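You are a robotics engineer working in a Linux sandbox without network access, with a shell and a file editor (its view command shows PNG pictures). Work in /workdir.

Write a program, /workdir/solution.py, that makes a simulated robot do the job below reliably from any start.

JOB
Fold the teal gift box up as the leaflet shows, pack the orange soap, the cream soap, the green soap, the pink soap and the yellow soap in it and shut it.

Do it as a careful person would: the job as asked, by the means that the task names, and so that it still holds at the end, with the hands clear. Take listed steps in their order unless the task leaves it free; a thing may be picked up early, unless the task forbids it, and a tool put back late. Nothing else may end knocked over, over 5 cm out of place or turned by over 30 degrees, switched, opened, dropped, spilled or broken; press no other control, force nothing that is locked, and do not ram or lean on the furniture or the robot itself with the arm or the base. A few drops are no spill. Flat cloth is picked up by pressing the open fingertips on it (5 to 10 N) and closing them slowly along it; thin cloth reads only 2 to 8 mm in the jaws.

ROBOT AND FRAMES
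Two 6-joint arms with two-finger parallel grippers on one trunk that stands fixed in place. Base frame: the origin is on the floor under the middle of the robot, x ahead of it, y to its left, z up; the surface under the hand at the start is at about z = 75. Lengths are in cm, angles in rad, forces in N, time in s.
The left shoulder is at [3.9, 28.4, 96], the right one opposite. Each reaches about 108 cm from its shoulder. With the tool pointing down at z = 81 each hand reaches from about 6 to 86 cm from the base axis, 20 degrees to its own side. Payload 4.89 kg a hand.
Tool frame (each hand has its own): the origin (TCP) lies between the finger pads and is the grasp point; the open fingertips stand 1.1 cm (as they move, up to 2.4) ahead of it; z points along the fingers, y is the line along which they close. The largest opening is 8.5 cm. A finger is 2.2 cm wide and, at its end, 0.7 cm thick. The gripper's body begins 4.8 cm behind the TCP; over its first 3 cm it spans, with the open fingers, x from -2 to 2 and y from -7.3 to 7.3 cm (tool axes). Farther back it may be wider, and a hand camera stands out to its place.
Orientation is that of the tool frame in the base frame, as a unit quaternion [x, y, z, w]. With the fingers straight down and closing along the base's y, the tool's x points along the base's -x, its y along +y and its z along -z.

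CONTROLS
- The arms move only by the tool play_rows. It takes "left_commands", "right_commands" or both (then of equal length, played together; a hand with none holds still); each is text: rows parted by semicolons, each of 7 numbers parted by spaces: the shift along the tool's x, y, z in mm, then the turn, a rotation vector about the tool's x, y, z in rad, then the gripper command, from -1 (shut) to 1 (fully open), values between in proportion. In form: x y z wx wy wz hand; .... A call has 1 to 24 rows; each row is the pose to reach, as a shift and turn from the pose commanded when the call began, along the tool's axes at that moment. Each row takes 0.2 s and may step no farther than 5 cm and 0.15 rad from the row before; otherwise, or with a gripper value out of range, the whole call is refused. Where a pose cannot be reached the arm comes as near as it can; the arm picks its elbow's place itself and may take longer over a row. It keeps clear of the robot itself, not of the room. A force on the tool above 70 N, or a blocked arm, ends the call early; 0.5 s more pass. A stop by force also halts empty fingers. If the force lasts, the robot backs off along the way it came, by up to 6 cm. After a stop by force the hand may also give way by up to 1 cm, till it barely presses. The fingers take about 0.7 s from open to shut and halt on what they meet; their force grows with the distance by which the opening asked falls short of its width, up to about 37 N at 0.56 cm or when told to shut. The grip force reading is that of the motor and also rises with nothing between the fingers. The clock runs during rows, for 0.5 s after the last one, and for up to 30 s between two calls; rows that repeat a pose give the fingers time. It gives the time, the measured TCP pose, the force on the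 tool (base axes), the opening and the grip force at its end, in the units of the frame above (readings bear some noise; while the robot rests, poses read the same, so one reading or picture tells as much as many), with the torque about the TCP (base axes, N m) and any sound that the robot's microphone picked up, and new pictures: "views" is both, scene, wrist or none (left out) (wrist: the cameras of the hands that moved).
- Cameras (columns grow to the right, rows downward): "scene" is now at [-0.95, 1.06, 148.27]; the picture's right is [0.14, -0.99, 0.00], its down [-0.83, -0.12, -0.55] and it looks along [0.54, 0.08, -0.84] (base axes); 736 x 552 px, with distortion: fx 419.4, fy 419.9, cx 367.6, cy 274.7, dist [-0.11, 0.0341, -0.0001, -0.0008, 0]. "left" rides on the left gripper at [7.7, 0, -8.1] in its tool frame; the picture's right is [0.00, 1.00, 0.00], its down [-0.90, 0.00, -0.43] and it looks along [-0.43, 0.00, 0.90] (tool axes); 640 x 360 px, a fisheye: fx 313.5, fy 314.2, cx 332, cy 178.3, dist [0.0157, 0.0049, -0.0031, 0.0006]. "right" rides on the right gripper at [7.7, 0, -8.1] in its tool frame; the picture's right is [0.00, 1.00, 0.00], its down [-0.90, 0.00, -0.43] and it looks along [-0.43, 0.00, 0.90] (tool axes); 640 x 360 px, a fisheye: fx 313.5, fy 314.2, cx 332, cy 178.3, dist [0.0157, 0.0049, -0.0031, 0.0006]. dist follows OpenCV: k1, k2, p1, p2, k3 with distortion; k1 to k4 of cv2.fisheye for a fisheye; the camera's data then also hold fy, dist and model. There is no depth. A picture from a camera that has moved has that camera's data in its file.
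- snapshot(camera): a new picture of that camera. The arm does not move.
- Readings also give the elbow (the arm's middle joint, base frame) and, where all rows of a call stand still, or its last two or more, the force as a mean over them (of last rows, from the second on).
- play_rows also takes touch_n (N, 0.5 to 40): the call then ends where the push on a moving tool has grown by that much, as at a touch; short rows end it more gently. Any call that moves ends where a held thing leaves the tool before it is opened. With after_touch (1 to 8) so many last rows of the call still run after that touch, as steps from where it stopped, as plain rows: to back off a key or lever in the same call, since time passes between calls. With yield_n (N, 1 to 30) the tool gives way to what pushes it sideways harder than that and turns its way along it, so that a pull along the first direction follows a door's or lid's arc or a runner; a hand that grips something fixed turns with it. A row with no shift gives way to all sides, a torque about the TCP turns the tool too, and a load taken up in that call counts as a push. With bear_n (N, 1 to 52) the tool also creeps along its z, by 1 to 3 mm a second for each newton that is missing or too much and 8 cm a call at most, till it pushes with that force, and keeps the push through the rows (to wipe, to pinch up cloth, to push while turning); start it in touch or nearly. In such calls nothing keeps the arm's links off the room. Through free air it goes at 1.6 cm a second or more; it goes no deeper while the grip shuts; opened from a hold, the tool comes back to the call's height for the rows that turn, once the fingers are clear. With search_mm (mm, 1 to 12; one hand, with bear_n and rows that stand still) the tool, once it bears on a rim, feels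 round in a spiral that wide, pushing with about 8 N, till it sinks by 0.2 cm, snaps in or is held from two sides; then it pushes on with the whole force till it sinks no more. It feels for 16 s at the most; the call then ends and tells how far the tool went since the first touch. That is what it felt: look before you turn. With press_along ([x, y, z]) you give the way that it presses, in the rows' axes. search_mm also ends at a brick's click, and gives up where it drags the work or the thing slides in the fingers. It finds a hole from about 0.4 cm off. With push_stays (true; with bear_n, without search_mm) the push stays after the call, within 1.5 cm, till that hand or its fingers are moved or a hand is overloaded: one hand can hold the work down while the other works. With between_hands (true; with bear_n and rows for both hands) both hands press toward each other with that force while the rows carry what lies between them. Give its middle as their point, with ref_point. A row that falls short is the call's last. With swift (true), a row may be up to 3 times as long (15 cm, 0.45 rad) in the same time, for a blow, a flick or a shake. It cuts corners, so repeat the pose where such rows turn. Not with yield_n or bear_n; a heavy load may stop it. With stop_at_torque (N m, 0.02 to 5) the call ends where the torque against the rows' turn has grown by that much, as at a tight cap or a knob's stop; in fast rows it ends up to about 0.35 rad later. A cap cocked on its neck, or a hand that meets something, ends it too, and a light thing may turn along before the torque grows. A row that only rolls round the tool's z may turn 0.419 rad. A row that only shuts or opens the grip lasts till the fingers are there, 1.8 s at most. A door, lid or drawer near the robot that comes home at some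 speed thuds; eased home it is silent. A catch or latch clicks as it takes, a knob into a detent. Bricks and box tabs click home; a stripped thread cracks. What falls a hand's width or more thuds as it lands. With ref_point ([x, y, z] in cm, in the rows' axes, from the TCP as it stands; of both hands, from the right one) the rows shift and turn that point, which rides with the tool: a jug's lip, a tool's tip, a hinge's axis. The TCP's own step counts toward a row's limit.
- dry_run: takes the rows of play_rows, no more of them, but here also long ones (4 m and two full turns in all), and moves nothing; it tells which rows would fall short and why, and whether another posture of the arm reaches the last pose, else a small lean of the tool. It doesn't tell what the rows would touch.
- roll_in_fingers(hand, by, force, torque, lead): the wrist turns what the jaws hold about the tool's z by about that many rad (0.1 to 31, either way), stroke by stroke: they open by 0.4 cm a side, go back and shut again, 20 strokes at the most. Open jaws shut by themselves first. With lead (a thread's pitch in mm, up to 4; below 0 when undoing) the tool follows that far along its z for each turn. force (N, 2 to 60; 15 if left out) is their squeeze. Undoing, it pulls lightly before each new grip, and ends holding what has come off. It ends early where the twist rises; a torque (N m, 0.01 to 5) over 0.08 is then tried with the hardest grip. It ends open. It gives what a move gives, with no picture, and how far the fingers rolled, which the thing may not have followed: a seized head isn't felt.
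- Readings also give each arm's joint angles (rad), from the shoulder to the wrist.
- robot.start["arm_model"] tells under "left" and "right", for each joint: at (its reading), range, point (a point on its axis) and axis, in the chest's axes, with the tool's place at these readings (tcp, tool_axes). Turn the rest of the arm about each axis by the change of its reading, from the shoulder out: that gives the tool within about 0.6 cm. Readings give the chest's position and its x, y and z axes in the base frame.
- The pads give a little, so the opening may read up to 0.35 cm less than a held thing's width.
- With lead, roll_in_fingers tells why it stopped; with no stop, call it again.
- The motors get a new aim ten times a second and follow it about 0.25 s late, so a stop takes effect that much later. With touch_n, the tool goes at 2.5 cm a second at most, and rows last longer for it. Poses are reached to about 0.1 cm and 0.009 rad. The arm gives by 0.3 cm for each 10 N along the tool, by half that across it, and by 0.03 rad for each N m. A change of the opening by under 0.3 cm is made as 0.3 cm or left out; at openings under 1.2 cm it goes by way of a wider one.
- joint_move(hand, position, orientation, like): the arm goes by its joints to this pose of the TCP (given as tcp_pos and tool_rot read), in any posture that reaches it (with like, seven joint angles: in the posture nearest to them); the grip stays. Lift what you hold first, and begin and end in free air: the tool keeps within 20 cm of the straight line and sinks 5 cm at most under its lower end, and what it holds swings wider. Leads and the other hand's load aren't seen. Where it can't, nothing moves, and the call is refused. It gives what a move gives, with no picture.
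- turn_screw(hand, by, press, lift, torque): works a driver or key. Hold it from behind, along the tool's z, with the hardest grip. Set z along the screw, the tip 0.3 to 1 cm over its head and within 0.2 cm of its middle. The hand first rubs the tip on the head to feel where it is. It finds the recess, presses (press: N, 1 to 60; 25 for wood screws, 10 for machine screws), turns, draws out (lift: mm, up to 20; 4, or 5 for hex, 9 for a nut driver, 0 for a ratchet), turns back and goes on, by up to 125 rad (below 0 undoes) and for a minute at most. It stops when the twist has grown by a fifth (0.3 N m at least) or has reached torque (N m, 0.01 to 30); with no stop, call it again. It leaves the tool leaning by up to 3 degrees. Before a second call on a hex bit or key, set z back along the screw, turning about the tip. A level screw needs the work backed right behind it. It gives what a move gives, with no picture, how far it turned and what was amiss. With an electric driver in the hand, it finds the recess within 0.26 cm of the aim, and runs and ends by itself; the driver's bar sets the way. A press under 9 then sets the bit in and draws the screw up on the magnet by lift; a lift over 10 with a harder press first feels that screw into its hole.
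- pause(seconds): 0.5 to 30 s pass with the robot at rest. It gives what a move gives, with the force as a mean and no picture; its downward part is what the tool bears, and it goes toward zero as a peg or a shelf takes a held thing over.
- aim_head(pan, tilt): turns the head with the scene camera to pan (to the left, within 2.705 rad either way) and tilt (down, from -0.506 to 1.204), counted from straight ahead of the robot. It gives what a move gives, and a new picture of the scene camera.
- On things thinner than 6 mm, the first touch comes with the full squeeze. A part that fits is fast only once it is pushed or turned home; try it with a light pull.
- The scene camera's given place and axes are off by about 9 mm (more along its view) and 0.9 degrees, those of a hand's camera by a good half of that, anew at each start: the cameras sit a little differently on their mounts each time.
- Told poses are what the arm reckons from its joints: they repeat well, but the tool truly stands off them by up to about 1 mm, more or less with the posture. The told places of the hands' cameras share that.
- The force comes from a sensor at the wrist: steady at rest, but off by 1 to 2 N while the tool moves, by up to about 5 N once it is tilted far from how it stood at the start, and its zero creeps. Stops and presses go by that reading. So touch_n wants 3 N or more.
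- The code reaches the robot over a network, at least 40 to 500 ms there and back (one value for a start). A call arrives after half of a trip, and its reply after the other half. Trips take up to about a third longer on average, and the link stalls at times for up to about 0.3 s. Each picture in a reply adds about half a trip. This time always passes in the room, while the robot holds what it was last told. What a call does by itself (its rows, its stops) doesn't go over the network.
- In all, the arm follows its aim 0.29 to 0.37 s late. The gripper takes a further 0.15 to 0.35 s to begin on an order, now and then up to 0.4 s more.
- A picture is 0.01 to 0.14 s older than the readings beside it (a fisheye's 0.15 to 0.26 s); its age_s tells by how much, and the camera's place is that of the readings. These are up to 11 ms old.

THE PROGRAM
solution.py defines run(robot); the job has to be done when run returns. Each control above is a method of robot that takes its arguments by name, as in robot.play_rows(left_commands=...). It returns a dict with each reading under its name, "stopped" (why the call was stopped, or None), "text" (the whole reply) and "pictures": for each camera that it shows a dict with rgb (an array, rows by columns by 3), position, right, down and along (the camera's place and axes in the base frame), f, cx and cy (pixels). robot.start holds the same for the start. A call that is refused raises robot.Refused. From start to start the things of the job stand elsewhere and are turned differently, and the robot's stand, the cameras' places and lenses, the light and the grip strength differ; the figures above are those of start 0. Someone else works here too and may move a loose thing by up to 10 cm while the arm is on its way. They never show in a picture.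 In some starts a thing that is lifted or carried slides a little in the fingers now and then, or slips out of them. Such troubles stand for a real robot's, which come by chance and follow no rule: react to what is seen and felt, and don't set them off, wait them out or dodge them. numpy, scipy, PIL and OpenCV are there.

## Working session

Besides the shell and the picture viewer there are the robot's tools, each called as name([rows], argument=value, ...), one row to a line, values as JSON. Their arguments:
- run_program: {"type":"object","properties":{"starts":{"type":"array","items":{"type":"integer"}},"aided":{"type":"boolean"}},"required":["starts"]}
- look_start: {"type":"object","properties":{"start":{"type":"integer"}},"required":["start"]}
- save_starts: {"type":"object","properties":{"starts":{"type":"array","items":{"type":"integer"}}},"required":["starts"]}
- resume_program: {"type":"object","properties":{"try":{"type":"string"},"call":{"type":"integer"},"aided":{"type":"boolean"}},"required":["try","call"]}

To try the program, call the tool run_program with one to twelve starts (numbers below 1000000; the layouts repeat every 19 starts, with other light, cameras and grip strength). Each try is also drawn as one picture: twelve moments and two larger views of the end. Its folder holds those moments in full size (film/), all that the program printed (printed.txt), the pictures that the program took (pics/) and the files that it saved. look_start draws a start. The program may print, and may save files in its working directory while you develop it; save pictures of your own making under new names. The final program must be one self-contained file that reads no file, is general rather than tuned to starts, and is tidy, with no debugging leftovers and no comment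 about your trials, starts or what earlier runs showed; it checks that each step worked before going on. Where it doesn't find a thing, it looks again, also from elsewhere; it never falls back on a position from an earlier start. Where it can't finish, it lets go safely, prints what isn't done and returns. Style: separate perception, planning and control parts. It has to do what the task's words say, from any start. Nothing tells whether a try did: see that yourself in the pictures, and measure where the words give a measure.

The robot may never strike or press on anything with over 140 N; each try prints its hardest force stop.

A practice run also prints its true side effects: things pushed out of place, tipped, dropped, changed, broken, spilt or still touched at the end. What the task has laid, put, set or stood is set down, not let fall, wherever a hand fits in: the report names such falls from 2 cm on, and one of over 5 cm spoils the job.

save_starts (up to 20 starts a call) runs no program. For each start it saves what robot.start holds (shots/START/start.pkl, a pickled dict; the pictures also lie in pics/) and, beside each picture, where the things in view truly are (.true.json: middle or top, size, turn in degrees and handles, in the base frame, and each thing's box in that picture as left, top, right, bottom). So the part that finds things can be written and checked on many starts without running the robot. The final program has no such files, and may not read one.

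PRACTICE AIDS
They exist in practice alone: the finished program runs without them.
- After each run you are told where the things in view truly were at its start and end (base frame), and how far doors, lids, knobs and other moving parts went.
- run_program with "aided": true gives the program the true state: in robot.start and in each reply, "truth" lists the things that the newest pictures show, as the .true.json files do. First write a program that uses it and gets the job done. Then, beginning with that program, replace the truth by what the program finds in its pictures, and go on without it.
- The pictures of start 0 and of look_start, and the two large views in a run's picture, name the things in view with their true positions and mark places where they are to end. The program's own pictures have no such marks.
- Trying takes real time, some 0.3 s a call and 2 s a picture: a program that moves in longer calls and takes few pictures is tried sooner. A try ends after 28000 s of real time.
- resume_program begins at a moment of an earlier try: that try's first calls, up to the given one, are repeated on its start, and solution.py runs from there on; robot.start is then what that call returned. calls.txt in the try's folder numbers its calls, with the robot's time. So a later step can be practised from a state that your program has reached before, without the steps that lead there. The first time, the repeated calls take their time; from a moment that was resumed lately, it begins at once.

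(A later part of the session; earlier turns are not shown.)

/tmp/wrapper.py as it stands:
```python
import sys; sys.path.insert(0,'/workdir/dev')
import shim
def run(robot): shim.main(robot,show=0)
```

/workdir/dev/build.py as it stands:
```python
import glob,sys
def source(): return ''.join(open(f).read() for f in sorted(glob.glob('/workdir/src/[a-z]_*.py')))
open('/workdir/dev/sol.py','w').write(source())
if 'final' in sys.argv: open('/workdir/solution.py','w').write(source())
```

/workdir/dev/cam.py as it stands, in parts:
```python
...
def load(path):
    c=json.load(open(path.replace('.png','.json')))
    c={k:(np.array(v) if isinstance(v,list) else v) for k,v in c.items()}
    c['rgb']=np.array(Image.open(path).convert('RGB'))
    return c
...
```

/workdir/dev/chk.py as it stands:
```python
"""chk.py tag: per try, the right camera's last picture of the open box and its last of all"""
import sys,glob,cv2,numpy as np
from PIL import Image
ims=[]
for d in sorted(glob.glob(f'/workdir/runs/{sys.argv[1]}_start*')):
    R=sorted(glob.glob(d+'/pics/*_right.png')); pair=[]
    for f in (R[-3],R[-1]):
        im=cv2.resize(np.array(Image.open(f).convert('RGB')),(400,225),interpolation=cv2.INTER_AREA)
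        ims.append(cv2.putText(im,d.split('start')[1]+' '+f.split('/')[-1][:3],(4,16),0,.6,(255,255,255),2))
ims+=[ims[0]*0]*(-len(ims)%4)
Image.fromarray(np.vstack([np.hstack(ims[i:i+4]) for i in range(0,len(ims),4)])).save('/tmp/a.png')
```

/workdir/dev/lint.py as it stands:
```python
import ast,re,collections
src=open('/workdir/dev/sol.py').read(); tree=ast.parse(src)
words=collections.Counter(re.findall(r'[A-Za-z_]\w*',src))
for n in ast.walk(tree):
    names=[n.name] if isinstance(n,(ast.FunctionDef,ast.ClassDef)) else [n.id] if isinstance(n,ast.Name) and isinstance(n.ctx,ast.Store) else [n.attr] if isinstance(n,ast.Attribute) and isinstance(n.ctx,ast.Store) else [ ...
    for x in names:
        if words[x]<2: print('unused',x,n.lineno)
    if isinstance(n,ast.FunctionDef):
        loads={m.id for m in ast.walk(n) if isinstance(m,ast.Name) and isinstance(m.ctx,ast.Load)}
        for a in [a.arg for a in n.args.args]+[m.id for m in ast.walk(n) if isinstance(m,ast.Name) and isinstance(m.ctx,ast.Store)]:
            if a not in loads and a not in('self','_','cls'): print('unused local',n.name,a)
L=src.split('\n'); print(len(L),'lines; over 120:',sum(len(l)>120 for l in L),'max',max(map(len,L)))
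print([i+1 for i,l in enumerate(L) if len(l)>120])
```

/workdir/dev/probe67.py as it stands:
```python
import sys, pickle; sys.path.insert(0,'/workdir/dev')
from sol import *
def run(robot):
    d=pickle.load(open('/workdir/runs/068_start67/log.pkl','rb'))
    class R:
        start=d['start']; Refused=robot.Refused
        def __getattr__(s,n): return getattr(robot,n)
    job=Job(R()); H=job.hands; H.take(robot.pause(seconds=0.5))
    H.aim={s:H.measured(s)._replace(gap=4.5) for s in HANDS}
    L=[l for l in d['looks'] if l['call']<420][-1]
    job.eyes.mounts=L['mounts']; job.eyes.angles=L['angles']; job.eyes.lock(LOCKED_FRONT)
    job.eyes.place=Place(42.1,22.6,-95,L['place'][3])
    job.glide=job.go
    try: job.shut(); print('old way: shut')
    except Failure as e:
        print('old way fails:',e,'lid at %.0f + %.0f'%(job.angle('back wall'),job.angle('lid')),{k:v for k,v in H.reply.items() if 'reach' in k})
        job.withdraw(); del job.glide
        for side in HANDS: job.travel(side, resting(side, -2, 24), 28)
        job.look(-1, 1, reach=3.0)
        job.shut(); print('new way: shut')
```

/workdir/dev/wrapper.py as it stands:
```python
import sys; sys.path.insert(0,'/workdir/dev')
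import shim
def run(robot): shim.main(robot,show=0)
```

resume_program(try="runs/064_start67", call=424)

```text
start 67: the program ran to its end; ended at 1231 s after 48 calls; force stops 0; side effects: none; picture: runs/069_start67/film.png
truly, at the start (base frame, cm): teal gift box middle [51.6, 21.8, 75.1], turned -99.0 degrees; orange soap middle [64.0, -16.5, 76.8], turned 83.0 degrees; teal gift box inside top [51.7, 21.7, 75.3], turned -99.0 degrees; cream soap middle [61.7, -6.0, 76.8], turned 76.0 degrees; green soap middle [56.1, -15.1, 76.8], turned 78.0 degrees; pink soap middle [53.9, -4.6, 76.8], turned 85.0 degrees; yellow soap middle [48.2, -13.8, 76.8], turned 81.0 degrees; clothes peg jaw middle [67.2, -47.8, 86.0], turned to -0.0 degrees (shut 0.0, open 18.0); clothes peg middle [68.2, -47.7, 86.0], turned -89.0 degrees; clothes peg middle [64.4, -47.9, 86.0], turned -91.0 degrees; clothes peg jaw middle [63.3, -47.9, 86.0], turned to -0.0 degrees (shut 0.0, open 18.0); clothes peg middle [59.9, -47.9, 86.0], turned -92.0 degrees; clothes peg jaw middle [58.9, -47.9, 86.0], turned to -0.0 degrees (shut 0.0, open 18.0); clothes peg middle [56.1, -47.9, 86.0], turned -89.0 degrees; clothes peg jaw middle [55.0, -47.9, 86.0], turned to -0.0 degrees (shut 0.0, open 18.0); clothes peg jaw middle [68.3, -56.6, 86.0], turned to -0.0 degrees (shut 0.0, open 18.0)
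truly, at the end (base frame, cm): teal gift box inside top [41.8, 22.7, 75.3], turned -95.0 degrees; teal gift box right lid wing middle [41.0, 12.4, 77.8], turned to 87.8 degrees (shut 90.0, open 0.0); teal gift box right side middle [40.7, 12.0, 77.6], turned to 89.5 degrees (shut 90.0, open 0.0); teal gift box left side middle [42.6, 33.3, 77.6], turned to 89.5 degrees (shut 90.0, open 0.0); teal gift box left lid wing middle [42.8, 32.9, 77.8], turned to 87.8 degrees (shut 90.0, open 0.0); teal gift box wall top middle [33.8, 23.3, 80.0], turned to 87.5 degrees (shut 90.0, open 0.0); teal gift box lid middle [42.1, 22.6, 79.6], turned to 92.2 degrees (shut 90.0, open 0.0); teal gift box front wall middle [33.5, 23.4, 77.6], turned to 89.4 degrees (shut 90.0, open 0.0); teal gift box inner wall middle [34.2, 23.3, 77.6], turned to 91.7 degrees (shut 90.0, open 0.0); teal gift box lid flap middle [34.5, 23.3, 77.3], turned to 88.2 degrees (shut 90.0, open 0.0); teal gift box back wall middle [49.7, 22.0, 77.6], turned to 90.3 degrees (shut 90.0, open 0.0); soap board middle [56.9, -10.2, 75.4], turned 80.0 degrees; gift box leaflet middle [67.6, 57.7, 88.3], turned -92.0 degrees
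truly, parts that move: clothes peg jaw turns from 0 (shut) to 18 (open) degrees: -0 at the start, -0 to -0 on the way, -0 at the end; clothes peg jaw turns from 0 (shut) to 18 (open) degrees: -0 at the start, -0 to -0 on the way, -0 at the end; clothes peg jaw turns from 0 (shut) to 18 (open) degrees: -0 at the start, -0 to -0 on the way, -0 at the end; clothes peg jaw turns from 0 (shut) to 18 (open) degrees: -0 at the start, -0 to -0 on the way, -0 at the end; clothes peg jaw turns from 0 (shut) to 18 (open) degrees: -0 at the start, -0 to -0 on the way, -0 at the end; clothes peg jaw turns from 0 (shut) to 18 (open) degrees: -0 at the start, -0 to -0 on the way, -0 at the end; clothes peg jaw turns from 0 (shut) to 18 (open) degrees: -0 at the start, -0 to -0 on the way, -0 at the end; teal gift box back wall turns from 90 (shut) to 0 (open) degrees: -0 at the start, -0.3 to 90.6 on the way, 90.3 at the end
old way fails: a pose is out of reach lid at 39 + 7 {'right hand out of reach, approached as far as the arm can': 'row 12 (row 12: joint 3 at its end (1 is at the shoulder); short by 0.4 cm and 0.017 rad)'}
new way: shut
```

```bash
cd /workdir; cp solution.py dev/probe67.py; cp dev/solution_063.py.keep solution.py
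```

```text
(no output)
```

```bash
cd /workdir; for f in $(grep -l "INJECT drop" runs/*/trace.txt); do echo "$f: $(grep -E '!!|put_back' $f | cut -c1-90 | sed 's/^\[[0-9]*\] *//' | tr '\n' ';' | cut -c1-600)"; done; cat dev/faults_old.json
```

```text
runs/058_start19/trace.txt: !! Trying again: stopped in row 4 (right hand): the held thing left the tool; the co;!! INJECT drop cream [11.2, -2, 0];!! Trying again: injected drop;!! The box is folded, packed and shut.;
runs/058_start20/trace.txt: !! INJECT drop cream [-6, 3, 20];!! Trying again: injected drop;!! Trying again: the cream soap is not in sight;!! Trying again: the cream soap is not in sight;!! Stopped, as the cream soap is not in sight. Not done: pack the soaps, shut the li;
runs/058_start22/trace.txt: !! Trying again: lost sight of the box;!! INJECT drop green [-2.0, 0.2, 0];!! Trying again: injected drop;!! The box is folded, packed and shut.;
runs/058_start23/trace.txt: !! INJECT pinch;!! Trying again: injected;!! Trying again: the front wall is not locked;!! INJECT drop green [10.2, -2, 0];!! Trying again: injected drop;!! Trying again: the green soap does not keep still;!! Trying again: missed the soap;!! Trying again: missed the soap;!! Trying again: missed the soap;!! Trying again: missed the soap;!! Trying again: missed the soap;!! Trying again: the green soap is not in the box;!! Trying again: missed the soap;!! Stopped, as the green soap does not keep still. Not done: pack the soaps, shut th;
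runs/058_start24/trace.txt: !! INJECT drop orange [9.6, 0, 10];!! Trying again: injected drop;!! Trying again: stopped in row 6 (right hand): the held thing left the tool; the co;!! The box is folded, packed and shut.;
runs/058_start36/trace.txt: !! Trying again: stopped in row 8 (right hand): the held thing left the tool; the co;!! INJECT drop yellow [7.5, 0.5, 0];!! Trying again: injected drop;!! Trying again: missed the soap;!! Trying again: missed the soap;!! Trying again: missed the soap;!! Trying again: missed the soap;!! Trying again: missed the soap;!! Trying again: the yellow soap is not in the box;!! Trying again: missed the soap;!! Trying again: missed the soap;!! Trying again: missed the soap;!! Trying again: missed the soap;!! Trying again: missed the soap;!! Trying again: missed the soap;!! Trying again: the yellow soap i
runs/059_start39/trace.txt: !! INJECT drop cream [-6, 3, 20];!! Trying again: injected drop;put_back cream t=767;!! The box is folded, packed and shut.;
runs/059_start40/trace.txt: !! INJECT drop orange [12.0, 1, 25];!! Trying again: injected drop;put_back orange t=958;!! The box is folded, packed and shut.;
runs/059_start46/trace.txt: !! INJECT drop green [10.2, -2, 0];!! Trying again: injected drop;put_back green t=804;!! The box is folded, packed and shut.;
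runs/059_start54/trace.txt: !! INJECT drop pink [1.5, -0.6, 25];!! Trying again: injected drop;!! Trying again: something is in the way of the fingers;!! Trying again: something is in the way of the fingers;!! Trying again: something is in the way of the fingers;!! Trying again: something is in the way of the fingers;!! Trying again: something is in the way of the fingers;!! Trying again: something is in the way of the fingers;!! Trying again: something is in the way of the fingers;!! Trying again: the pink soap is not in the box;!! Trying again: something is in the way of the fingers;!! Trying again: something is in the
runs/059_start55/trace.txt: !! Trying again: stopped in row 7 (right hand): the held thing left the tool; the co;!! INJECT drop yellow [7.5, 0.5, 0];!! Trying again: injected drop;put_back yellow t=928;!! Trying again: stopped in row 7 (right hand): the held thing left the tool; the co;!! The box is folded, packed and shut.;
{"1":{"cream":[-6,3,20]},"17":{"yellow":[7.5,0.5,0]},"8":{"green":[10.2,-2,0]},"6":{"noflap":1},"13":{"unguided":1},"16":{"pink":[1.5,-0.6,25]},"2":{"orange":[12.0,1,25]}}
```

```bash
cd /workdir; echo '{"16":{"pink":[1.5,-0.6,25]},"0":{"yellow":[6.0,0.5,40]},"1":{"green":[0.5,0.8,0]},"4":{"yellow":[0,-1.0,60]},"6":{"pink":[9.5,3,10]},"7":{"cream":[-4.5,0.0,50]}}' > dev/faults.json; cp dev/wrapper.py solution.py
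```

```text
(no output)
```

run_program(starts=[54,57,58,61,63,64], aided=true)

```text
start 54: the program ran to its end; ended at 1035 s after 455 calls; force stops 0; side effects: none; picture: runs/070_start54/film.png
truly, at the start (base frame, cm): teal gift box middle [34.9, 16.6, 75.1], turned -91.0 degrees; orange soap middle [56.6, -9.6, 76.8], turned 157.0 degrees; teal gift box inside top [35.1, 16.6, 75.3], turned -91.0 degrees; cream soap middle [45.8, -8.8, 76.8], turned 150.0 degrees; green soap middle [53.1, -16.8, 76.8], turned 152.0 degrees; pink soap middle [42.4, -16.0, 76.8], turned 159.0 degrees; yellow soap middle [49.6, -24.0, 76.8], turned 155.0 degrees; clothes peg middle [58.2, -42.8, 86.0], turned -89.0 degrees; clothes peg jaw middle [57.1, -42.8, 86.0], turned to -0.0 degrees (shut 0.0, open 18.0); clothes peg middle [54.3, -42.9, 86.0], turned -91.0 degrees; clothes peg jaw middle [53.3, -43.0, 86.0], turned to -0.0 degrees (shut 0.0, open 18.0); clothes peg middle [49.9, -42.9, 86.0], turned -92.0 degrees; clothes peg jaw middle [48.8, -42.9, 86.0], turned to -0.0 degrees (shut 0.0, open 18.0); clothes peg middle [46.1, -42.9, 86.0], turned -89.0 degrees; clothes peg middle [59.4, -51.7, 86.0], turned -98.0 degrees; clothes peg jaw middle [58.3, -51.6, 86.0], turned to -0.0 degrees (shut 0.0, open 18.0)
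truly, at the end (base frame, cm): teal gift box inside top [44.5, 22.7, 75.3], turned -105.0 degrees; teal gift box right lid wing middle [41.9, 12.7, 77.8], turned to 87.8 degrees (shut 90.0, open 0.0); teal gift box right side middle [41.5, 12.4, 77.6], turned to 89.5 degrees (shut 90.0, open 0.0); teal gift box left side middle [47.1, 33.0, 77.6], turned to 89.8 degrees (shut 90.0, open 0.0); teal gift box left lid wing middle [47.2, 32.6, 77.8], turned to 87.8 degrees (shut 90.0, open 0.0); teal gift box wall top middle [36.7, 24.8, 80.0], turned to 90.1 degrees (shut 90.0, open 0.0); teal gift box lid middle [44.8, 22.6, 79.6], turned to 92.0 degrees (shut 90.0, open 0.0); teal gift box front wall middle [36.4, 24.8, 77.6], turned to 89.4 degrees (shut 90.0, open 0.0); teal gift box inner wall middle [37.1, 24.7, 77.6], turned to 89.1 degrees (shut 90.0, open 0.0); teal gift box lid flap middle [37.4, 24.6, 77.3], turned to 88.3 degrees (shut 90.0, open 0.0); teal gift box back wall middle [52.2, 20.6, 77.6], turned to 90.5 degrees (shut 90.0, open 0.0); soap board middle [48.6, -14.6, 75.4], turned 154.0 degrees; gift box leaflet middle [68.0, 63.7, 88.3], turned -84.0 degrees
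truly, parts that move: clothes peg jaw turns from 0 (shut) to 18 (open) degrees: -0 at the start, -0 to -0 on the way, -0 at the end; clothes peg jaw turns from 0 (shut) to 18 (open) degrees: -0 at the start, -0 to -0 on the way, -0 at the end; clothes peg jaw turns from 0 (shut) to 18 (open) degrees: -0 at the start, -0 to -0 on the way, -0 at the end; clothes peg jaw turns from 0 (shut) to 18 (open) degrees: -0 at the start, -0 to -0 on the way, -0 at the end; teal gift box left back ear turns from 90 (shut) to 0 (open) degrees: 0 at the start, -36.3 to 153.7 on the way, 91.2 at the end; teal gift box left lid wing turns from 90 (shut) to 0 (open) degrees: 0 at the start, 0 to 94.3 on the way, 87.8 at the end; clothes peg jaw turns from 0 (shut) to 18 (open) degrees: -0 at the start, -0 to -0 on the way, -0 at the end; clothes peg jaw turns from 0 (shut) to 18 (open) degrees: -0 at the start, -0 to -0 on the way, -0 at the end
 
real 2571 s 10:02:27 {'play_rows': 1999, 'aim_head': 4, 'snapshot': 185, 'pause': 264}

start 57: the program ran to its end; ended at 1056 s after 434 calls; force stops 0; side effects: none; picture: runs/070_start57/film.png
truly, at the start (base frame, cm): teal gift box middle [44.2, 20.7, 75.1], turned 11.0 degrees; orange soap middle [43.0, -23.6, 76.8], turned -16.0 degrees; teal gift box inside top [44.1, 20.9, 75.3], turned 11.0 degrees; cream soap middle [53.8, -23.0, 76.8], turned -23.0 degrees; green soap middle [45.6, -16.0, 76.8], turned -21.0 degrees; pink soap middle [56.4, -15.5, 76.8], turned -14.0 degrees; yellow soap middle [48.2, -8.4, 76.8], turned -18.0 degrees; teal gift box right side middle [57.0, 23.2, 75.1], turned to 0.0 degrees (shut 90.0, open 0.0); clothes peg middle [63.2, -52.7, 86.0], turned -89.0 degrees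; teal gift box right front ear middle [59.0, 12.6, 75.1], turned to -0.0 degrees (shut 90.0, open 0.0); clothes peg jaw middle [62.2, -52.8, 86.0], turned to -0.0 degrees (shut 0.0, open 18.0); teal gift box right back ear middle [55.0, 33.5, 75.1], turned to 0.0 degrees (shut 90.0, open 0.0); clothes peg middle [59.4, -52.9, 86.0], turned -91.0 degrees; clothes peg jaw middle [58.3, -52.9, 86.0], turned to -0.0 degrees (shut 0.0, open 18.0); clothes peg middle [54.9, -52.9, 86.0], turned -92.0 degrees; clothes peg jaw middle [53.9, -52.9, 86.0], turned to -0.0 degrees (shut 0.0, open 18.0)
truly, at the end (base frame, cm): teal gift box inside top [44.4, 21.3, 75.3], turned -104.0 degrees; teal gift box right lid wing middle [42.0, 11.3, 77.8], turned to 87.7 degrees (shut 90.0, open 0.0); teal gift box right side middle [41.6, 11.0, 77.6], turned to 89.4 degrees (shut 90.0, open 0.0); teal gift box left side middle [46.9, 31.7, 77.6], turned to 89.5 degrees (shut 90.0, open 0.0); teal gift box left lid wing middle [47.0, 31.2, 77.8], turned to 87.8 degrees (shut 90.0, open 0.0); teal gift box wall top middle [36.7, 23.3, 80.0], turned to 86.8 degrees (shut 90.0, open 0.0); teal gift box lid middle [44.7, 21.2, 79.6], turned to 92.0 degrees (shut 90.0, open 0.0); teal gift box front wall middle [36.3, 23.3, 77.6], turned to 89.4 degrees (shut 90.0, open 0.0); teal gift box inner wall middle [37.0, 23.2, 77.6], turned to 92.4 degrees (shut 90.0, open 0.0); teal gift box lid flap middle [37.4, 23.1, 77.3], turned to 88.3 degrees (shut 90.0, open 0.0); teal gift box back wall middle [52.2, 19.3, 77.6], turned to 90.5 degrees (shut 90.0, open 0.0); soap board middle [50.3, -17.6, 75.4], turned -19.0 degrees; gift box leaflet middle [76.7, 52.6, 88.3], turned -80.0 degrees
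truly, parts that move: teal gift box right side turns from 90 (shut) to 0 (open) degrees: 0 at the start, 0 to 146 on the way, 89.4 at the end; teal gift box right front ear turns from 90 (shut) to 0 (open) degrees: -0 at the start, -27.7 to 148.5 on the way, 89.6 at the end; clothes peg jaw turns from 0 (shut) to 18 (open) degrees: -0 at the start, -0 to -0 on the way, -0 at the end; teal gift box right back ear turns from 90 (shut) to 0 (open) degrees: 0 at the start, -27.7 to 151 on the way, 90 at the end; clothes peg jaw turns from 0 (shut) to 18 (open) degrees: -0 at the start, -0 to -0 on the way, -0 at the end; clothes peg jaw turns from 0 (shut) to 18 (open) degrees: -0 at the start, -0 to -0 on the way, -0 at the end; teal gift box back wall turns from 90 (shut) to 0 (open) degrees: -0 at the start, -0.3 to 90.6 on the way, 90.5 at the end; teal gift box front wall turns from 90 (shut) to 0 (open) degrees: -0 at the start, -0 to 90.8 on the way, 89.4 at the end
 
real 2549 s 10:02:34 {'play_rows': 1977, 'aim_head': 3, 'snapshot': 189, 'pause': 264}

start 58: the program ran to its end; ended at 989 s after 423 calls; force stops 0; side effects: green soap was let fall 5 cm into its place; picture: runs/070_start58/film.png
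truly, at the start (base frame, cm): teal gift box middle [53.2, 6.0, 75.1], turned -110.0 degrees; orange soap middle [53.0, -18.6, 76.8], turned -99.0 degrees; teal gift box inside top [53.4, 6.0, 75.3], turned -110.0 degrees; cream soap middle [54.8, -29.2, 76.8], turned -106.0 degrees; green soap middle [60.8, -20.3, 76.8], turned -104.0 degrees; pink soap middle [62.6, -30.9, 76.8], turned -97.0 degrees; yellow soap middle [68.6, -22.0, 76.8], turned -101.0 degrees; teal gift box left side middle [57.7, 18.3, 75.1], turned to 0.0 degrees (shut 90.0, open 0.0); teal gift box left front ear middle [47.5, 22.0, 75.1], turned to -0.0 degrees (shut 90.0, open 0.0); clothes peg jaw middle [58.9, -52.9, 86.0], turned to -0.0 degrees (shut 0.0, open 18.0); clothes peg middle [56.1, -52.9, 86.0], turned -89.0 degrees; clothes peg jaw middle [55.0, -52.9, 86.0], turned to -0.0 degrees (shut 0.0, open 18.0); clothes peg middle [59.9, -52.9, 86.0], turned -92.0 degrees; teal gift box front wall middle [43.3, 9.6, 75.1], turned to -0.0 degrees (shut 90.0, open 0.0); clothes peg jaw middle [63.3, -52.9, 86.0], turned to -0.0 degrees (shut 0.0, open 18.0); clothes peg middle [64.4, -52.9, 86.0], turned -91.0 degrees
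truly, at the end (base frame, cm): teal gift box inside top [46.2, 12.0, 75.3], turned -101.0 degrees; teal gift box right lid wing middle [44.3, 1.9, 77.8], turned to 87.8 degrees (shut 90.0, open 0.0); teal gift box right side middle [44.0, 1.6, 77.6], turned to 89.7 degrees (shut 90.0, open 0.0); teal gift box left side middle [48.1, 22.5, 77.6], turned to 89.5 degrees (shut 90.0, open 0.0); teal gift box left lid wing middle [48.3, 22.1, 77.8], turned to 87.8 degrees (shut 90.0, open 0.0); teal gift box lid middle [46.5, 12.0, 79.6], turned to 92.0 degrees (shut 90.0, open 0.0); teal gift box wall top middle [38.3, 13.6, 80.0], turned to 79.6 degrees (shut 90.0, open 0.0); teal gift box inner wall middle [38.7, 13.5, 77.7], turned to 99.4 degrees (shut 90.0, open 0.0); teal gift box front wall middle [38.0, 13.7, 77.6], turned to 89.5 degrees (shut 90.0, open 0.0); teal gift box lid flap middle [39.0, 13.5, 77.3], turned to 88.4 degrees (shut 90.0, open 0.0); teal gift box back wall middle [54.0, 10.5, 77.6], turned to 90.5 degrees (shut 90.0, open 0.0); soap board middle [59.7, -25.2, 75.4], turned -102.0 degrees; gift box leaflet middle [70.8, 54.9, 88.3], turned -88.0 degrees
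truly, parts that move: teal gift box left side turns from 90 (shut) to 0 (open) degrees: 0 at the start, 0 to 145.8 on the way, 89.5 at the end; teal gift box left front ear turns from 90 (shut) to 0 (open) degrees: -0 at the start, -27.2 to 150.9 on the way, 89.6 at the end; clothes peg jaw turns from 0 (shut) to 18 (open) degrees: -0 at the start, -0 to -0 on the way, -0 at the end; clothes peg jaw turns from 0 (shut) to 18 (open) degrees: -0 at the start, -0 to -0 on the way, -0 at the end; teal gift box front wall turns from 90 (shut) to 0 (open) degrees: -0 at the start, -0 to 91 on the way, 89.5 at the end; clothes peg jaw turns from 0 (shut) to 18 (open) degrees: -0 at the start, -0 to -0 on the way, -0 at the end; teal gift box wall top turns from 90 (shut) to 0 (open) degrees: -0 at the start, -0 to 79.7 on the way, 79.6 at the end; teal gift box inner wall turns from 90 (shut) to 0 (open) degrees: -0 at the start, -0 to 122.4 on the way, 99.4 at the end
 
real 2437 s 10:00:12 {'play_rows': 1894, 'aim_head': 3, 'snapshot': 168, 'pause': 260}

start 61: the program ran to its end; ended at 1130 s after 400 calls; force stops 0; side effects: none; picture: runs/070_start61/film.png
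truly, at the start (base frame, cm): teal gift box middle [47.3, 5.0, 75.1], turned -92.0 degrees; orange soap middle [43.2, -36.1, 76.8], turned 4.0 degrees; teal gift box inside top [47.4, 4.9, 75.3], turned -92.0 degrees; cream soap middle [53.1, -32.0, 76.8], turned -3.0 degrees; green soap middle [43.1, -28.1, 76.8], turned -1.0 degrees; pink soap middle [53.0, -24.0, 76.8], turned 6.0 degrees; yellow soap middle [43.0, -20.1, 76.8], turned 2.0 degrees; clothes peg jaw middle [55.0, -57.9, 86.0], turned to -0.0 degrees (shut 0.0, open 18.0); clothes peg middle [56.1, -57.9, 86.0], turned -89.0 degrees; clothes peg jaw middle [58.9, -57.9, 86.0], turned to -0.0 degrees (shut 0.0, open 18.0); clothes peg middle [59.9, -57.9, 86.0], turned -92.0 degrees; clothes peg jaw middle [53.8, -66.9, 86.0], turned to -0.0 degrees (shut 0.0, open 18.0); clothes peg middle [54.9, -66.8, 86.0], turned -85.0 degrees; clothes peg jaw middle [63.3, -57.9, 86.0], turned to -0.0 degrees (shut 0.0, open 18.0); clothes peg middle [64.4, -57.9, 86.0], turned -91.0 degrees; clothes peg jaw middle [58.2, -66.5, 86.0], turned to -0.0 degrees (shut 0.0, open 18.0)
truly, at the end (base frame, cm): teal gift box inside top [44.7, 2.9, 75.3], turned -91.0 degrees; teal gift box right lid wing middle [44.7, -7.4, 77.8], turned to 87.8 degrees (shut 90.0, open 0.0); teal gift box right side middle [44.4, -7.8, 77.6], turned to 89.5 degrees (shut 90.0, open 0.0); teal gift box left side middle [44.7, 13.6, 77.6], turned to 89.6 degrees (shut 90.0, open 0.0); teal gift box left lid wing middle [45.0, 13.2, 77.8], turned to 87.8 degrees (shut 90.0, open 0.0); teal gift box wall top middle [36.7, 3.0, 79.9], turned to 91.8 degrees (shut 90.0, open 0.0); teal gift box lid middle [45.1, 2.9, 79.6], turned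 to 92.6 degrees (shut 90.0, open 0.0); teal gift box front wall middle [36.4, 3.0, 77.6], turned to 89.4 degrees (shut 90.0, open 0.0); teal gift box inner wall middle [37.1, 3.0, 77.6], turned to 87.3 degrees (shut 90.0, open 0.0); teal gift box lid flap middle [37.4, 3.0, 77.3], turned to 87.5 degrees (shut 90.0, open 0.0); teal gift box back wall middle [52.7, 2.8, 77.6], turned to 89.8 degrees (shut 90.0, open 0.0); soap board middle [48.1, -28.1, 75.4], turned 1.0 degrees
truly, parts that move: clothes peg jaw turns from 0 (shut) to 18 (open) degrees: -0 at the start, -0 to -0 on the way, -0 at the end; clothes peg jaw turns from 0 (shut) to 18 (open) degrees: -0 at the start, -0 to -0 on the way, -0 at the end; clothes peg jaw turns from 0 (shut) to 18 (open) degrees: -0 at the start, -0 to -0 on the way, -0 at the end; clothes peg jaw turns from 0 (shut) to 18 (open) degrees: -0 at the start, -0 to -0 on the way, -0 at the end; clothes peg jaw turns from 0 (shut) to 18 (open) degrees: -0 at the start, -0 to -0 on the way, -0 at the end; teal gift box back wall turns from 90 (shut) to 0 (open) degrees: -0 at the start, -0.2 to 90.5 on the way, 89.8 at the end; teal gift box left side turns from 90 (shut) to 0 (open) degrees: 0 at the start, 0 to 146.5 on the way, 89.6 at the end; teal gift box right side turns from 90 (shut) to 0 (open) degrees: 0 at the start, 0 to 146.4 on the way, 89.5 at the end
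 
real 2703 s 10:04:38 {'play_rows': 2092, 'aim_head': 3, 'snapshot': 227, 'pause': 278}

start 63: the program ran to its end; ended at 989 s after 413 calls; force stops 0; side effects: none; picture: runs/070_start63/film.png
truly, at the start (base frame, cm): teal gift box middle [47.8, 18.1, 75.1], turned -105.0 degrees; orange soap middle [37.9, -8.5, 76.8], turned -112.0 degrees; teal gift box inside top [47.9, 18.1, 75.3], turned -105.0 degrees; cream soap middle [37.4, -19.3, 76.8], turned -119.0 degrees; green soap middle [45.1, -11.8, 76.8], turned -117.0 degrees; pink soap middle [44.6, -22.6, 76.8], turned -110.0 degrees; yellow soap middle [52.4, -15.1, 76.8], turned -114.0 degrees; clothes peg middle [59.4, -42.9, 86.0], turned -91.0 degrees; clothes peg jaw middle [62.2, -42.8, 86.0], turned to -0.0 degrees (shut 0.0, open 18.0); clothes peg jaw middle [58.3, -42.9, 86.0], turned to -0.0 degrees (shut 0.0, open 18.0); clothes peg middle [63.2, -42.7, 86.0], turned -89.0 degrees; clothes peg middle [54.9, -42.9, 86.0], turned -92.0 degrees; clothes peg jaw middle [53.9, -42.9, 86.0], turned to -0.0 degrees (shut 0.0, open 18.0); clothes peg middle [51.1, -42.9, 86.0], turned -89.0 degrees; clothes peg jaw middle [50.0, -42.9, 86.0], turned to -0.0 degrees (shut 0.0, open 18.0); clothes peg middle [60.7, -51.9, 86.0], turned -81.0 degrees
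truly, at the end (base frame, cm): teal gift box inside top [40.2, 15.3, 75.3], turned -95.0 degrees; teal gift box right lid wing middle [39.4, 5.0, 77.8], turned to 87.8 degrees (shut 90.0, open 0.0); teal gift box right side middle [39.1, 4.7, 77.6], turned to 89.5 degrees (shut 90.0, open 0.0); teal gift box left side middle [41.0, 25.9, 77.6], turned to 89.5 degrees (shut 90.0, open 0.0); teal gift box left lid wing middle [41.2, 25.5, 77.8], turned to 87.7 degrees (shut 90.0, open 0.0); teal gift box wall top middle [32.2, 16.0, 80.0], turned to 82.0 degrees (shut 90.0, open 0.0); teal gift box lid middle [40.5, 15.2, 79.6], turned to 92.0 degrees (shut 90.0, open 0.0); teal gift box inner wall middle [32.6, 15.9, 77.7], turned to 97.1 degrees (shut 90.0, open 0.0); teal gift box front wall middle [31.9, 16.0, 77.6], turned to 89.5 degrees (shut 90.0, open 0.0); teal gift box lid flap middle [32.9, 15.9, 77.3], turned to 88.4 degrees (shut 90.0, open 0.0); teal gift box back wall middle [48.1, 14.6, 77.6], turned to 90.5 degrees (shut 90.0, open 0.0); soap board middle [43.1, -16.4, 75.4], turned -115.0 degrees
truly, parts that move: clothes peg jaw turns from 0 (shut) to 18 (open) degrees: -0 at the start, -0 to -0 on the way, -0 at the end; clothes peg jaw turns from 0 (shut) to 18 (open) degrees: -0 at the start, -0 to -0 on the way, -0 at the end; clothes peg jaw turns from 0 (shut) to 18 (open) degrees: -0 at the start, -0 to -0 on the way, -0 at the end; clothes peg jaw turns from 0 (shut) to 18 (open) degrees: -0 at the start, -0 to -0 on the way, -0 at the end; clothes peg jaw turns from 0 (shut) to 18 (open) degrees: -0 at the start, -0 to -0 on the way, -0 at the end; clothes peg jaw turns from 0 (shut) to 18 (open) degrees: -0 at the start, -0 to -0 on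 the way, -0 at the end; teal gift box back wall turns from 90 (shut) to 0 (open) degrees: -0 at the start, -0.2 to 90.5 on the way, 90.5 at the end; teal gift box left side turns from 90 (shut) to 0 (open) degrees: 0 at the start, 0 to 144.9 on the way, 89.5 at the end
 
real 2454 s 10:00:25 {'play_rows': 1918, 'aim_head': 3, 'snapshot': 165, 'pause': 272}

start 64: the program ran to its end; ended at 1056 s after 422 calls; force stops 0; side effects: none; picture: runs/070_start64/film.png
truly, at the start (base frame, cm): teal gift box middle [48.8, 6.1, 75.1], turned -81.0 degrees; orange soap middle [43.3, -37.9, 76.8], turned -21.0 degrees; teal gift box inside top [48.9, 6.1, 75.3], turned -81.0 degrees; cream soap middle [54.0, -38.2, 76.8], turned -28.0 degrees; green soap middle [46.5, -30.5, 76.8], turned -26.0 degrees; pink soap middle [57.2, -30.9, 76.8], turned -19.0 degrees; yellow soap middle [49.6, -23.2, 76.8], turned -23.0 degrees; clothes peg jaw middle [48.9, -57.9, 86.0], turned to -0.0 degrees (shut 0.0, open 18.0); clothes peg middle [46.1, -57.9, 86.0], turned -89.0 degrees; clothes peg middle [49.9, -57.9, 86.0], turned -92.0 degrees; clothes peg jaw middle [45.0, -57.9, 86.0], turned to -0.0 degrees (shut 0.0, open 18.0); clothes peg jaw middle [53.3, -57.9, 86.0], turned to -0.0 degrees (shut 0.0, open 18.0); clothes peg middle [54.4, -57.9, 86.0], turned -91.0 degrees; clothes peg jaw middle [57.2, -57.8, 86.0], turned to -0.0 degrees (shut 0.0, open 18.0); clothes peg middle [58.2, -57.8, 86.0], turned -89.0 degrees; clothes peg jaw middle [48.2, -66.5, 86.0], turned to -0.0 degrees (shut 0.0, open 18.0)
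truly, at the end (base frame, cm): teal gift box inside top [35.7, 4.6, 75.3], turned -90.0 degrees; teal gift box right lid wing middle [35.8, -5.7, 77.8], turned to 87.8 degrees (shut 90.0, open 0.0); teal gift box right side middle [35.5, -6.1, 77.6], turned to 89.5 degrees (shut 90.0, open 0.0); teal gift box left side middle [35.5, 15.3, 77.6], turned to 89.5 degrees (shut 90.0, open 0.0); teal gift box left lid wing middle [35.7, 14.9, 77.8], turned to 87.8 degrees (shut 90.0, open 0.0); teal gift box wall top middle [27.6, 4.6, 80.0], turned to 81.2 degrees (shut 90.0, open 0.0); teal gift box lid middle [36.0, 4.6, 79.6], turned to 92.4 degrees (shut 90.0, open 0.0); teal gift box inner wall middle [28.0, 4.6, 77.7], turned to 97.8 degrees (shut 90.0, open 0.0); teal gift box front wall middle [27.3, 4.6, 77.6], turned to 89.5 degrees (shut 90.0, open 0.0); teal gift box lid flap middle [28.4, 4.6, 77.3], turned to 87.9 degrees (shut 90.0, open 0.0); teal gift box back wall middle [43.7, 4.6, 77.6], turned to 90.1 degrees (shut 90.0, open 0.0); soap board middle [51.0, -32.5, 75.4], turned -23.0 degrees
truly, parts that move: clothes peg jaw turns from 0 (shut) to 18 (open) degrees: -0 at the start, -0 to -0 on the way, -0 at the end; clothes peg jaw turns from 0 (shut) to 18 (open) degrees: -0 at the start, -0 to -0 on the way, -0 at the end; clothes peg jaw turns from 0 (shut) to 18 (open) degrees: -0 at the start, -0 to -0 on the way, -0 at the end; clothes peg jaw turns from 0 (shut) to 18 (open) degrees: -0 at the start, -0 to -0 on the way, -0 at the end; clothes peg jaw turns from 0 (shut) to 18 (open) degrees: -0 at the start, -0 to -0 on the way, -0 at the end; teal gift box back wall turns from 90 (shut) to 0 (open) degrees: -0 at the start, -0.7 to 90.6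 on the way, 90.1 at the end; teal gift box left side turns from 90 (shut) to 0 (open) degrees: 0 at the start, 0 to 147.2 on the way, 89.5 at the end; teal gift box right side turns from 90 (shut) to 0 (open) degrees: 0 at the start, 0 to 145.9 on the way, 89.5 at the end
 
real 2643 s 10:04:07 {'play_rows': 2061, 'aim_head': 3, 'snapshot': 183, 'pause': 285}
```

```bash
cd /workdir; cp dev/solution_063.py.keep solution.py; mv dev/faults.json dev/faults_old.json; for f in runs/070*/trace.txt; do echo "$f: $(grep -E '!!|put_back|CAP|Error' $f | cut -c1-80 | tr '\n' ';' | cut -c1-900)"; done
```

```text
runs/070_start54/trace.txt: [320] !! Trying again: stopped in row 6 (right hand): the held thing left the to;[367] !! INJECT drop pink [1.5, -0.6, 25];[371] !! Trying again: injected drop;[379] put_back pink t=878;[411] !! Trying again: stopped in row 4 (right hand): the held thing left the to;[455] !! The box is folded, packed and shut.;
runs/070_start57/trace.txt: [372] !! INJECT drop yellow [6.0, 0.5, 40];[376] !! Trying again: injected drop;[384] put_back yellow t=937;[434] !! The box is folded, packed and shut.;
runs/070_start58/trace.txt: [325] !! INJECT drop green [0.5, 0.8, 0];[329] !! Trying again: injected drop;[337] put_back green t=812;[423] !! The box is folded, packed and shut.;
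runs/070_start61/trace.txt: [339] !! INJECT drop yellow [0, -1.0, 60];[342] !! Trying again: injected drop;[350] put_back yellow t=989;[400] !! The box is folded, packed and shut.;
runs/070_start63/trace.txt: [293] !! Trying again: stopped in row 4 (right hand): the held thing left the to;[333] !! INJECT drop pink [9.5, 3, 10];[337] !! Trying again: injected drop;[345] put_back pink t=839;[413] !! The box is folded, packed and shut.;
runs/070_start64/trace.txt: [301] !! INJECT drop cream [-4.5, 0.0, 50];[305] !! Trying again: injected drop;[313] put_back cream t=829;[422] !! The box is folded, packed and shut.;
```

```bash
cd /workdir; sed -n '/pack green/,/pack pink/p' runs/070_start58/trace.txt | cut -c1-150; cd dev; python3 - <<'EOF'
import pickle
d=pickle.load(open('/workdir/runs/070_start58/log.pkl','rb'))
for i in range(324,360):
    n,k,r=d['log'][i]
    if n=='play_rows': print(i+1,'z %.1f open %.2f Fz %.1f'%(r['right_tcp_pos'][2],r['right_opening'],r['right_ft_force'][2]),'touch' if k.get('touch_n') else '',str(r['stopped'])[:30],r.get('heard') or '')
EOF
python3 chk.py 070
```

```text
[319] pack green t=776
[322]   soap green n1 h2.2 fit 0.03 err 0.12 0.28 -0.26 -1 true [60.8, -20.3, 76.8] -104.0 tilt 0
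[325] !! INJECT drop green [0.5, 0.8, 0]
[329] !! Trying again: injected drop
[332]   soap green n1 h2.2 fit 0.09 err 0.19 0.14 -0.58 -0 true [47.1, 10.7, 77.4] 173.0 tilt 33
[334]   soap green n1 h2.2 fit 0.09 err 0.19 0.12 -0.60 -1 true [47.1, 10.7, 77.4] 173.0 tilt 33
[337] put_back green t=812
[342]   STOP stopped in row 14 (right hand): the force on the tool changed by as much as was 
[346]   soap green n1 h2.2 fit 0.04 err 0.14 0.06 -0.12 1 true [53.9, -18.5, 76.8] 90.0 tilt 0
[348]   soap green n1 h2.2 fit 0.03 err 0.06 0.26 -0.24 -0 true [53.9, -18.5, 76.8] 90.0 tilt 0
[355]   soap green n1 h2.2 fit 0.04 err 0.33 -0.01 -0.24 -0 true [49.8, 11.5, 83.0] -10.0 tilt 0
[357]   STOP stopped in row 9 (right hand): the force on the tool changed by as much as was a
[361]   look sup 0.74 err -0.13 0.06 -0.0
[362]   soap green n1 h2.2 fit 0.07 err 0.17 0.07 0.06 -0 true [49.8, 11.5, 76.4] -10.0 tilt 0
[362] pack pink t=855
325 z 78.1 open 4.19 Fz -0.7  None 
326 z 84.1 open 4.19 Fz -1.7  None 
327 z 84.0 open 4.19 Fz -1.4  None 
328 z 84.1 open 4.19 Fz -0.9  None 
329 z 84.1 open 5.04 Fz -0.7  None 
330 z 87.0 open 5.04 Fz -0.6  None 
331 z 91.2 open 8.03 Fz -0.5  None 
333 z 91.3 open 8.03 Fz -0.5  None 
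335 z 84.1 open 7.60 Fz -0.2  None 
336 z 77.6 open 7.65 Fz -0.4 touch None 
337 z 78.0 open 6.00 Fz -0.7  None 
338 z 85.8 open 6.00 Fz -1.3  None 
339 z 85.7 open 6.00 Fz -0.8  None 
340 z 85.9 open 6.00 Fz -0.7  None 
341 z 82.0 open 6.00 Fz -0.6  None 
342 z 78.4 open 6.00 Fz -0.4 touch stopped in row 14 (right hand) 
343 z 78.5 open 6.91 Fz -0.4  None 
344 z 86.5 open 6.91 Fz -0.8  None 
345 z 91.2 open 8.00 Fz -0.5  None 
347 z 82.5 open 5.79 Fz 0.0  None 
349 z 80.4 open 5.79 Fz 0.2  None 
350 z 77.9 open 5.79 Fz 0.0 touch None 
351 z 78.2 open 4.19 Fz -0.4  None 
352 z 84.1 open 4.19 Fz -1.1  None 
353 z 84.2 open 4.19 Fz -0.7  None 
354 z 84.3 open 4.19 Fz -0.9  None 
356 z 79.6 open 4.19 Fz -0.7  None 
357 z 77.7 open 4.19 Fz -0.1 touch stopped in row 9 (right hand): 
358 z 77.8 open 5.12 Fz -0.3  None 
359 z 85.8 open 5.12 Fz -0.4  None 
360 z 90.4 open 7.52 Fz -0.1  None 
```

View /tmp/a.png

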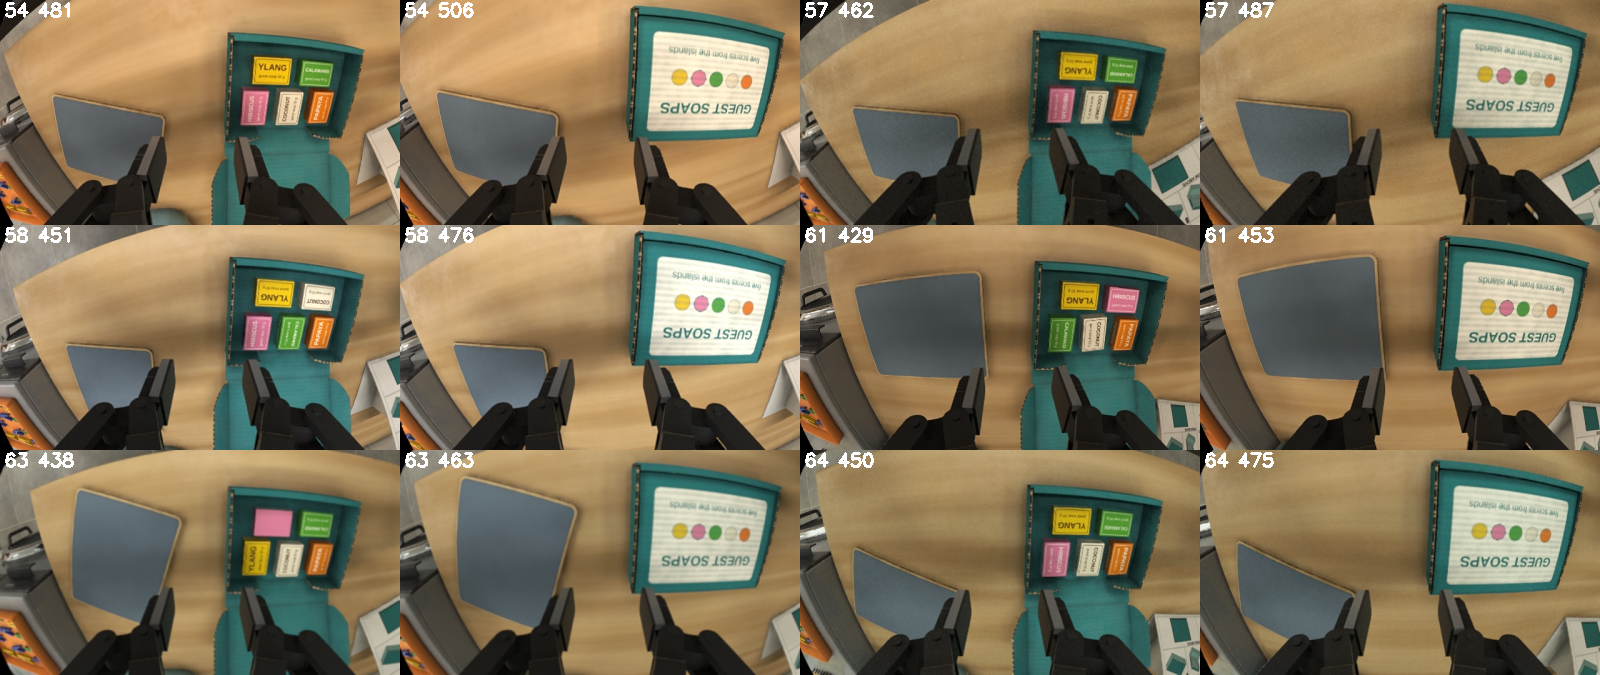

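```bash
cd /workdir/dev; python3 build.py final; python3 lint.py; cp ../solution.py solution_071.py.keep; diff solution_063.py.keep ../solution.py; wc -l ../solution.py; grep -nE "open\(|pickle|truth|/workdir|import (os|sys)" ../solution.py
```

```text
unused run 2092
2094 lines; over 120: 0 max 120
[]
1348a1349,1352
>     def glide(self, side, poses, step=4.0):
>         """Go through poses that need not be met exactly, as near to each as the arm reaches."""
>         self.hands.go(side, [self.hands.arms[side].within(self.eyes.place.pose(pose)) for pose in poses], step)
> 
1715c1719
<             self.go(side, BACKS[side].arc(94, 30, 22.8) + [BACKS[side].at_face(30, 28)], 2.5)
---
>             self.glide(side, BACKS[side].arc(94, 30, 22.8) + [BACKS[side].at_face(30, 28)], 2.5)
1882c1886
<         """Bring the open hand over the soap, till two looks agree on where it lies."""
---
>         """Bring the open hand over the soap, till two looks agree on where it lies, the later ones more roughly."""
1892c1896
<             if alike and np.linalg.norm((seen.place.origin - soap.place.origin)[:2]) < 0.3:
---
>             if alike and np.linalg.norm((seen.place.origin - soap.place.origin)[:2]) < 0.3 + 0.25 * looks:
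2015,2017c2019,2021
<         self.go(1, [tip_pose((21, 0, 18), -V, gap=4.5), tip_pose((20, 22, 17), -V, gap=4.5),
<                     at_corner(1, start, 0, 5, 1), at_corner(1, start, 0, 4)])
<         self.go(1, [at_corner(1, a, 0) for a in np.linspace(start, 90, 9)], 2.0)
---
>         self.glide(1, [tip_pose((21, 0, 18), -V, gap=4.5), tip_pose((20, 22, 17), -V, gap=4.5),
>                        at_corner(1, start, 0, 5, 1), at_corner(1, start, 0, 4)])
>         self.glide(1, [at_corner(1, a, 0) for a in np.linspace(start, 90, 9)], 2.0)
2093 ../solution.py
```

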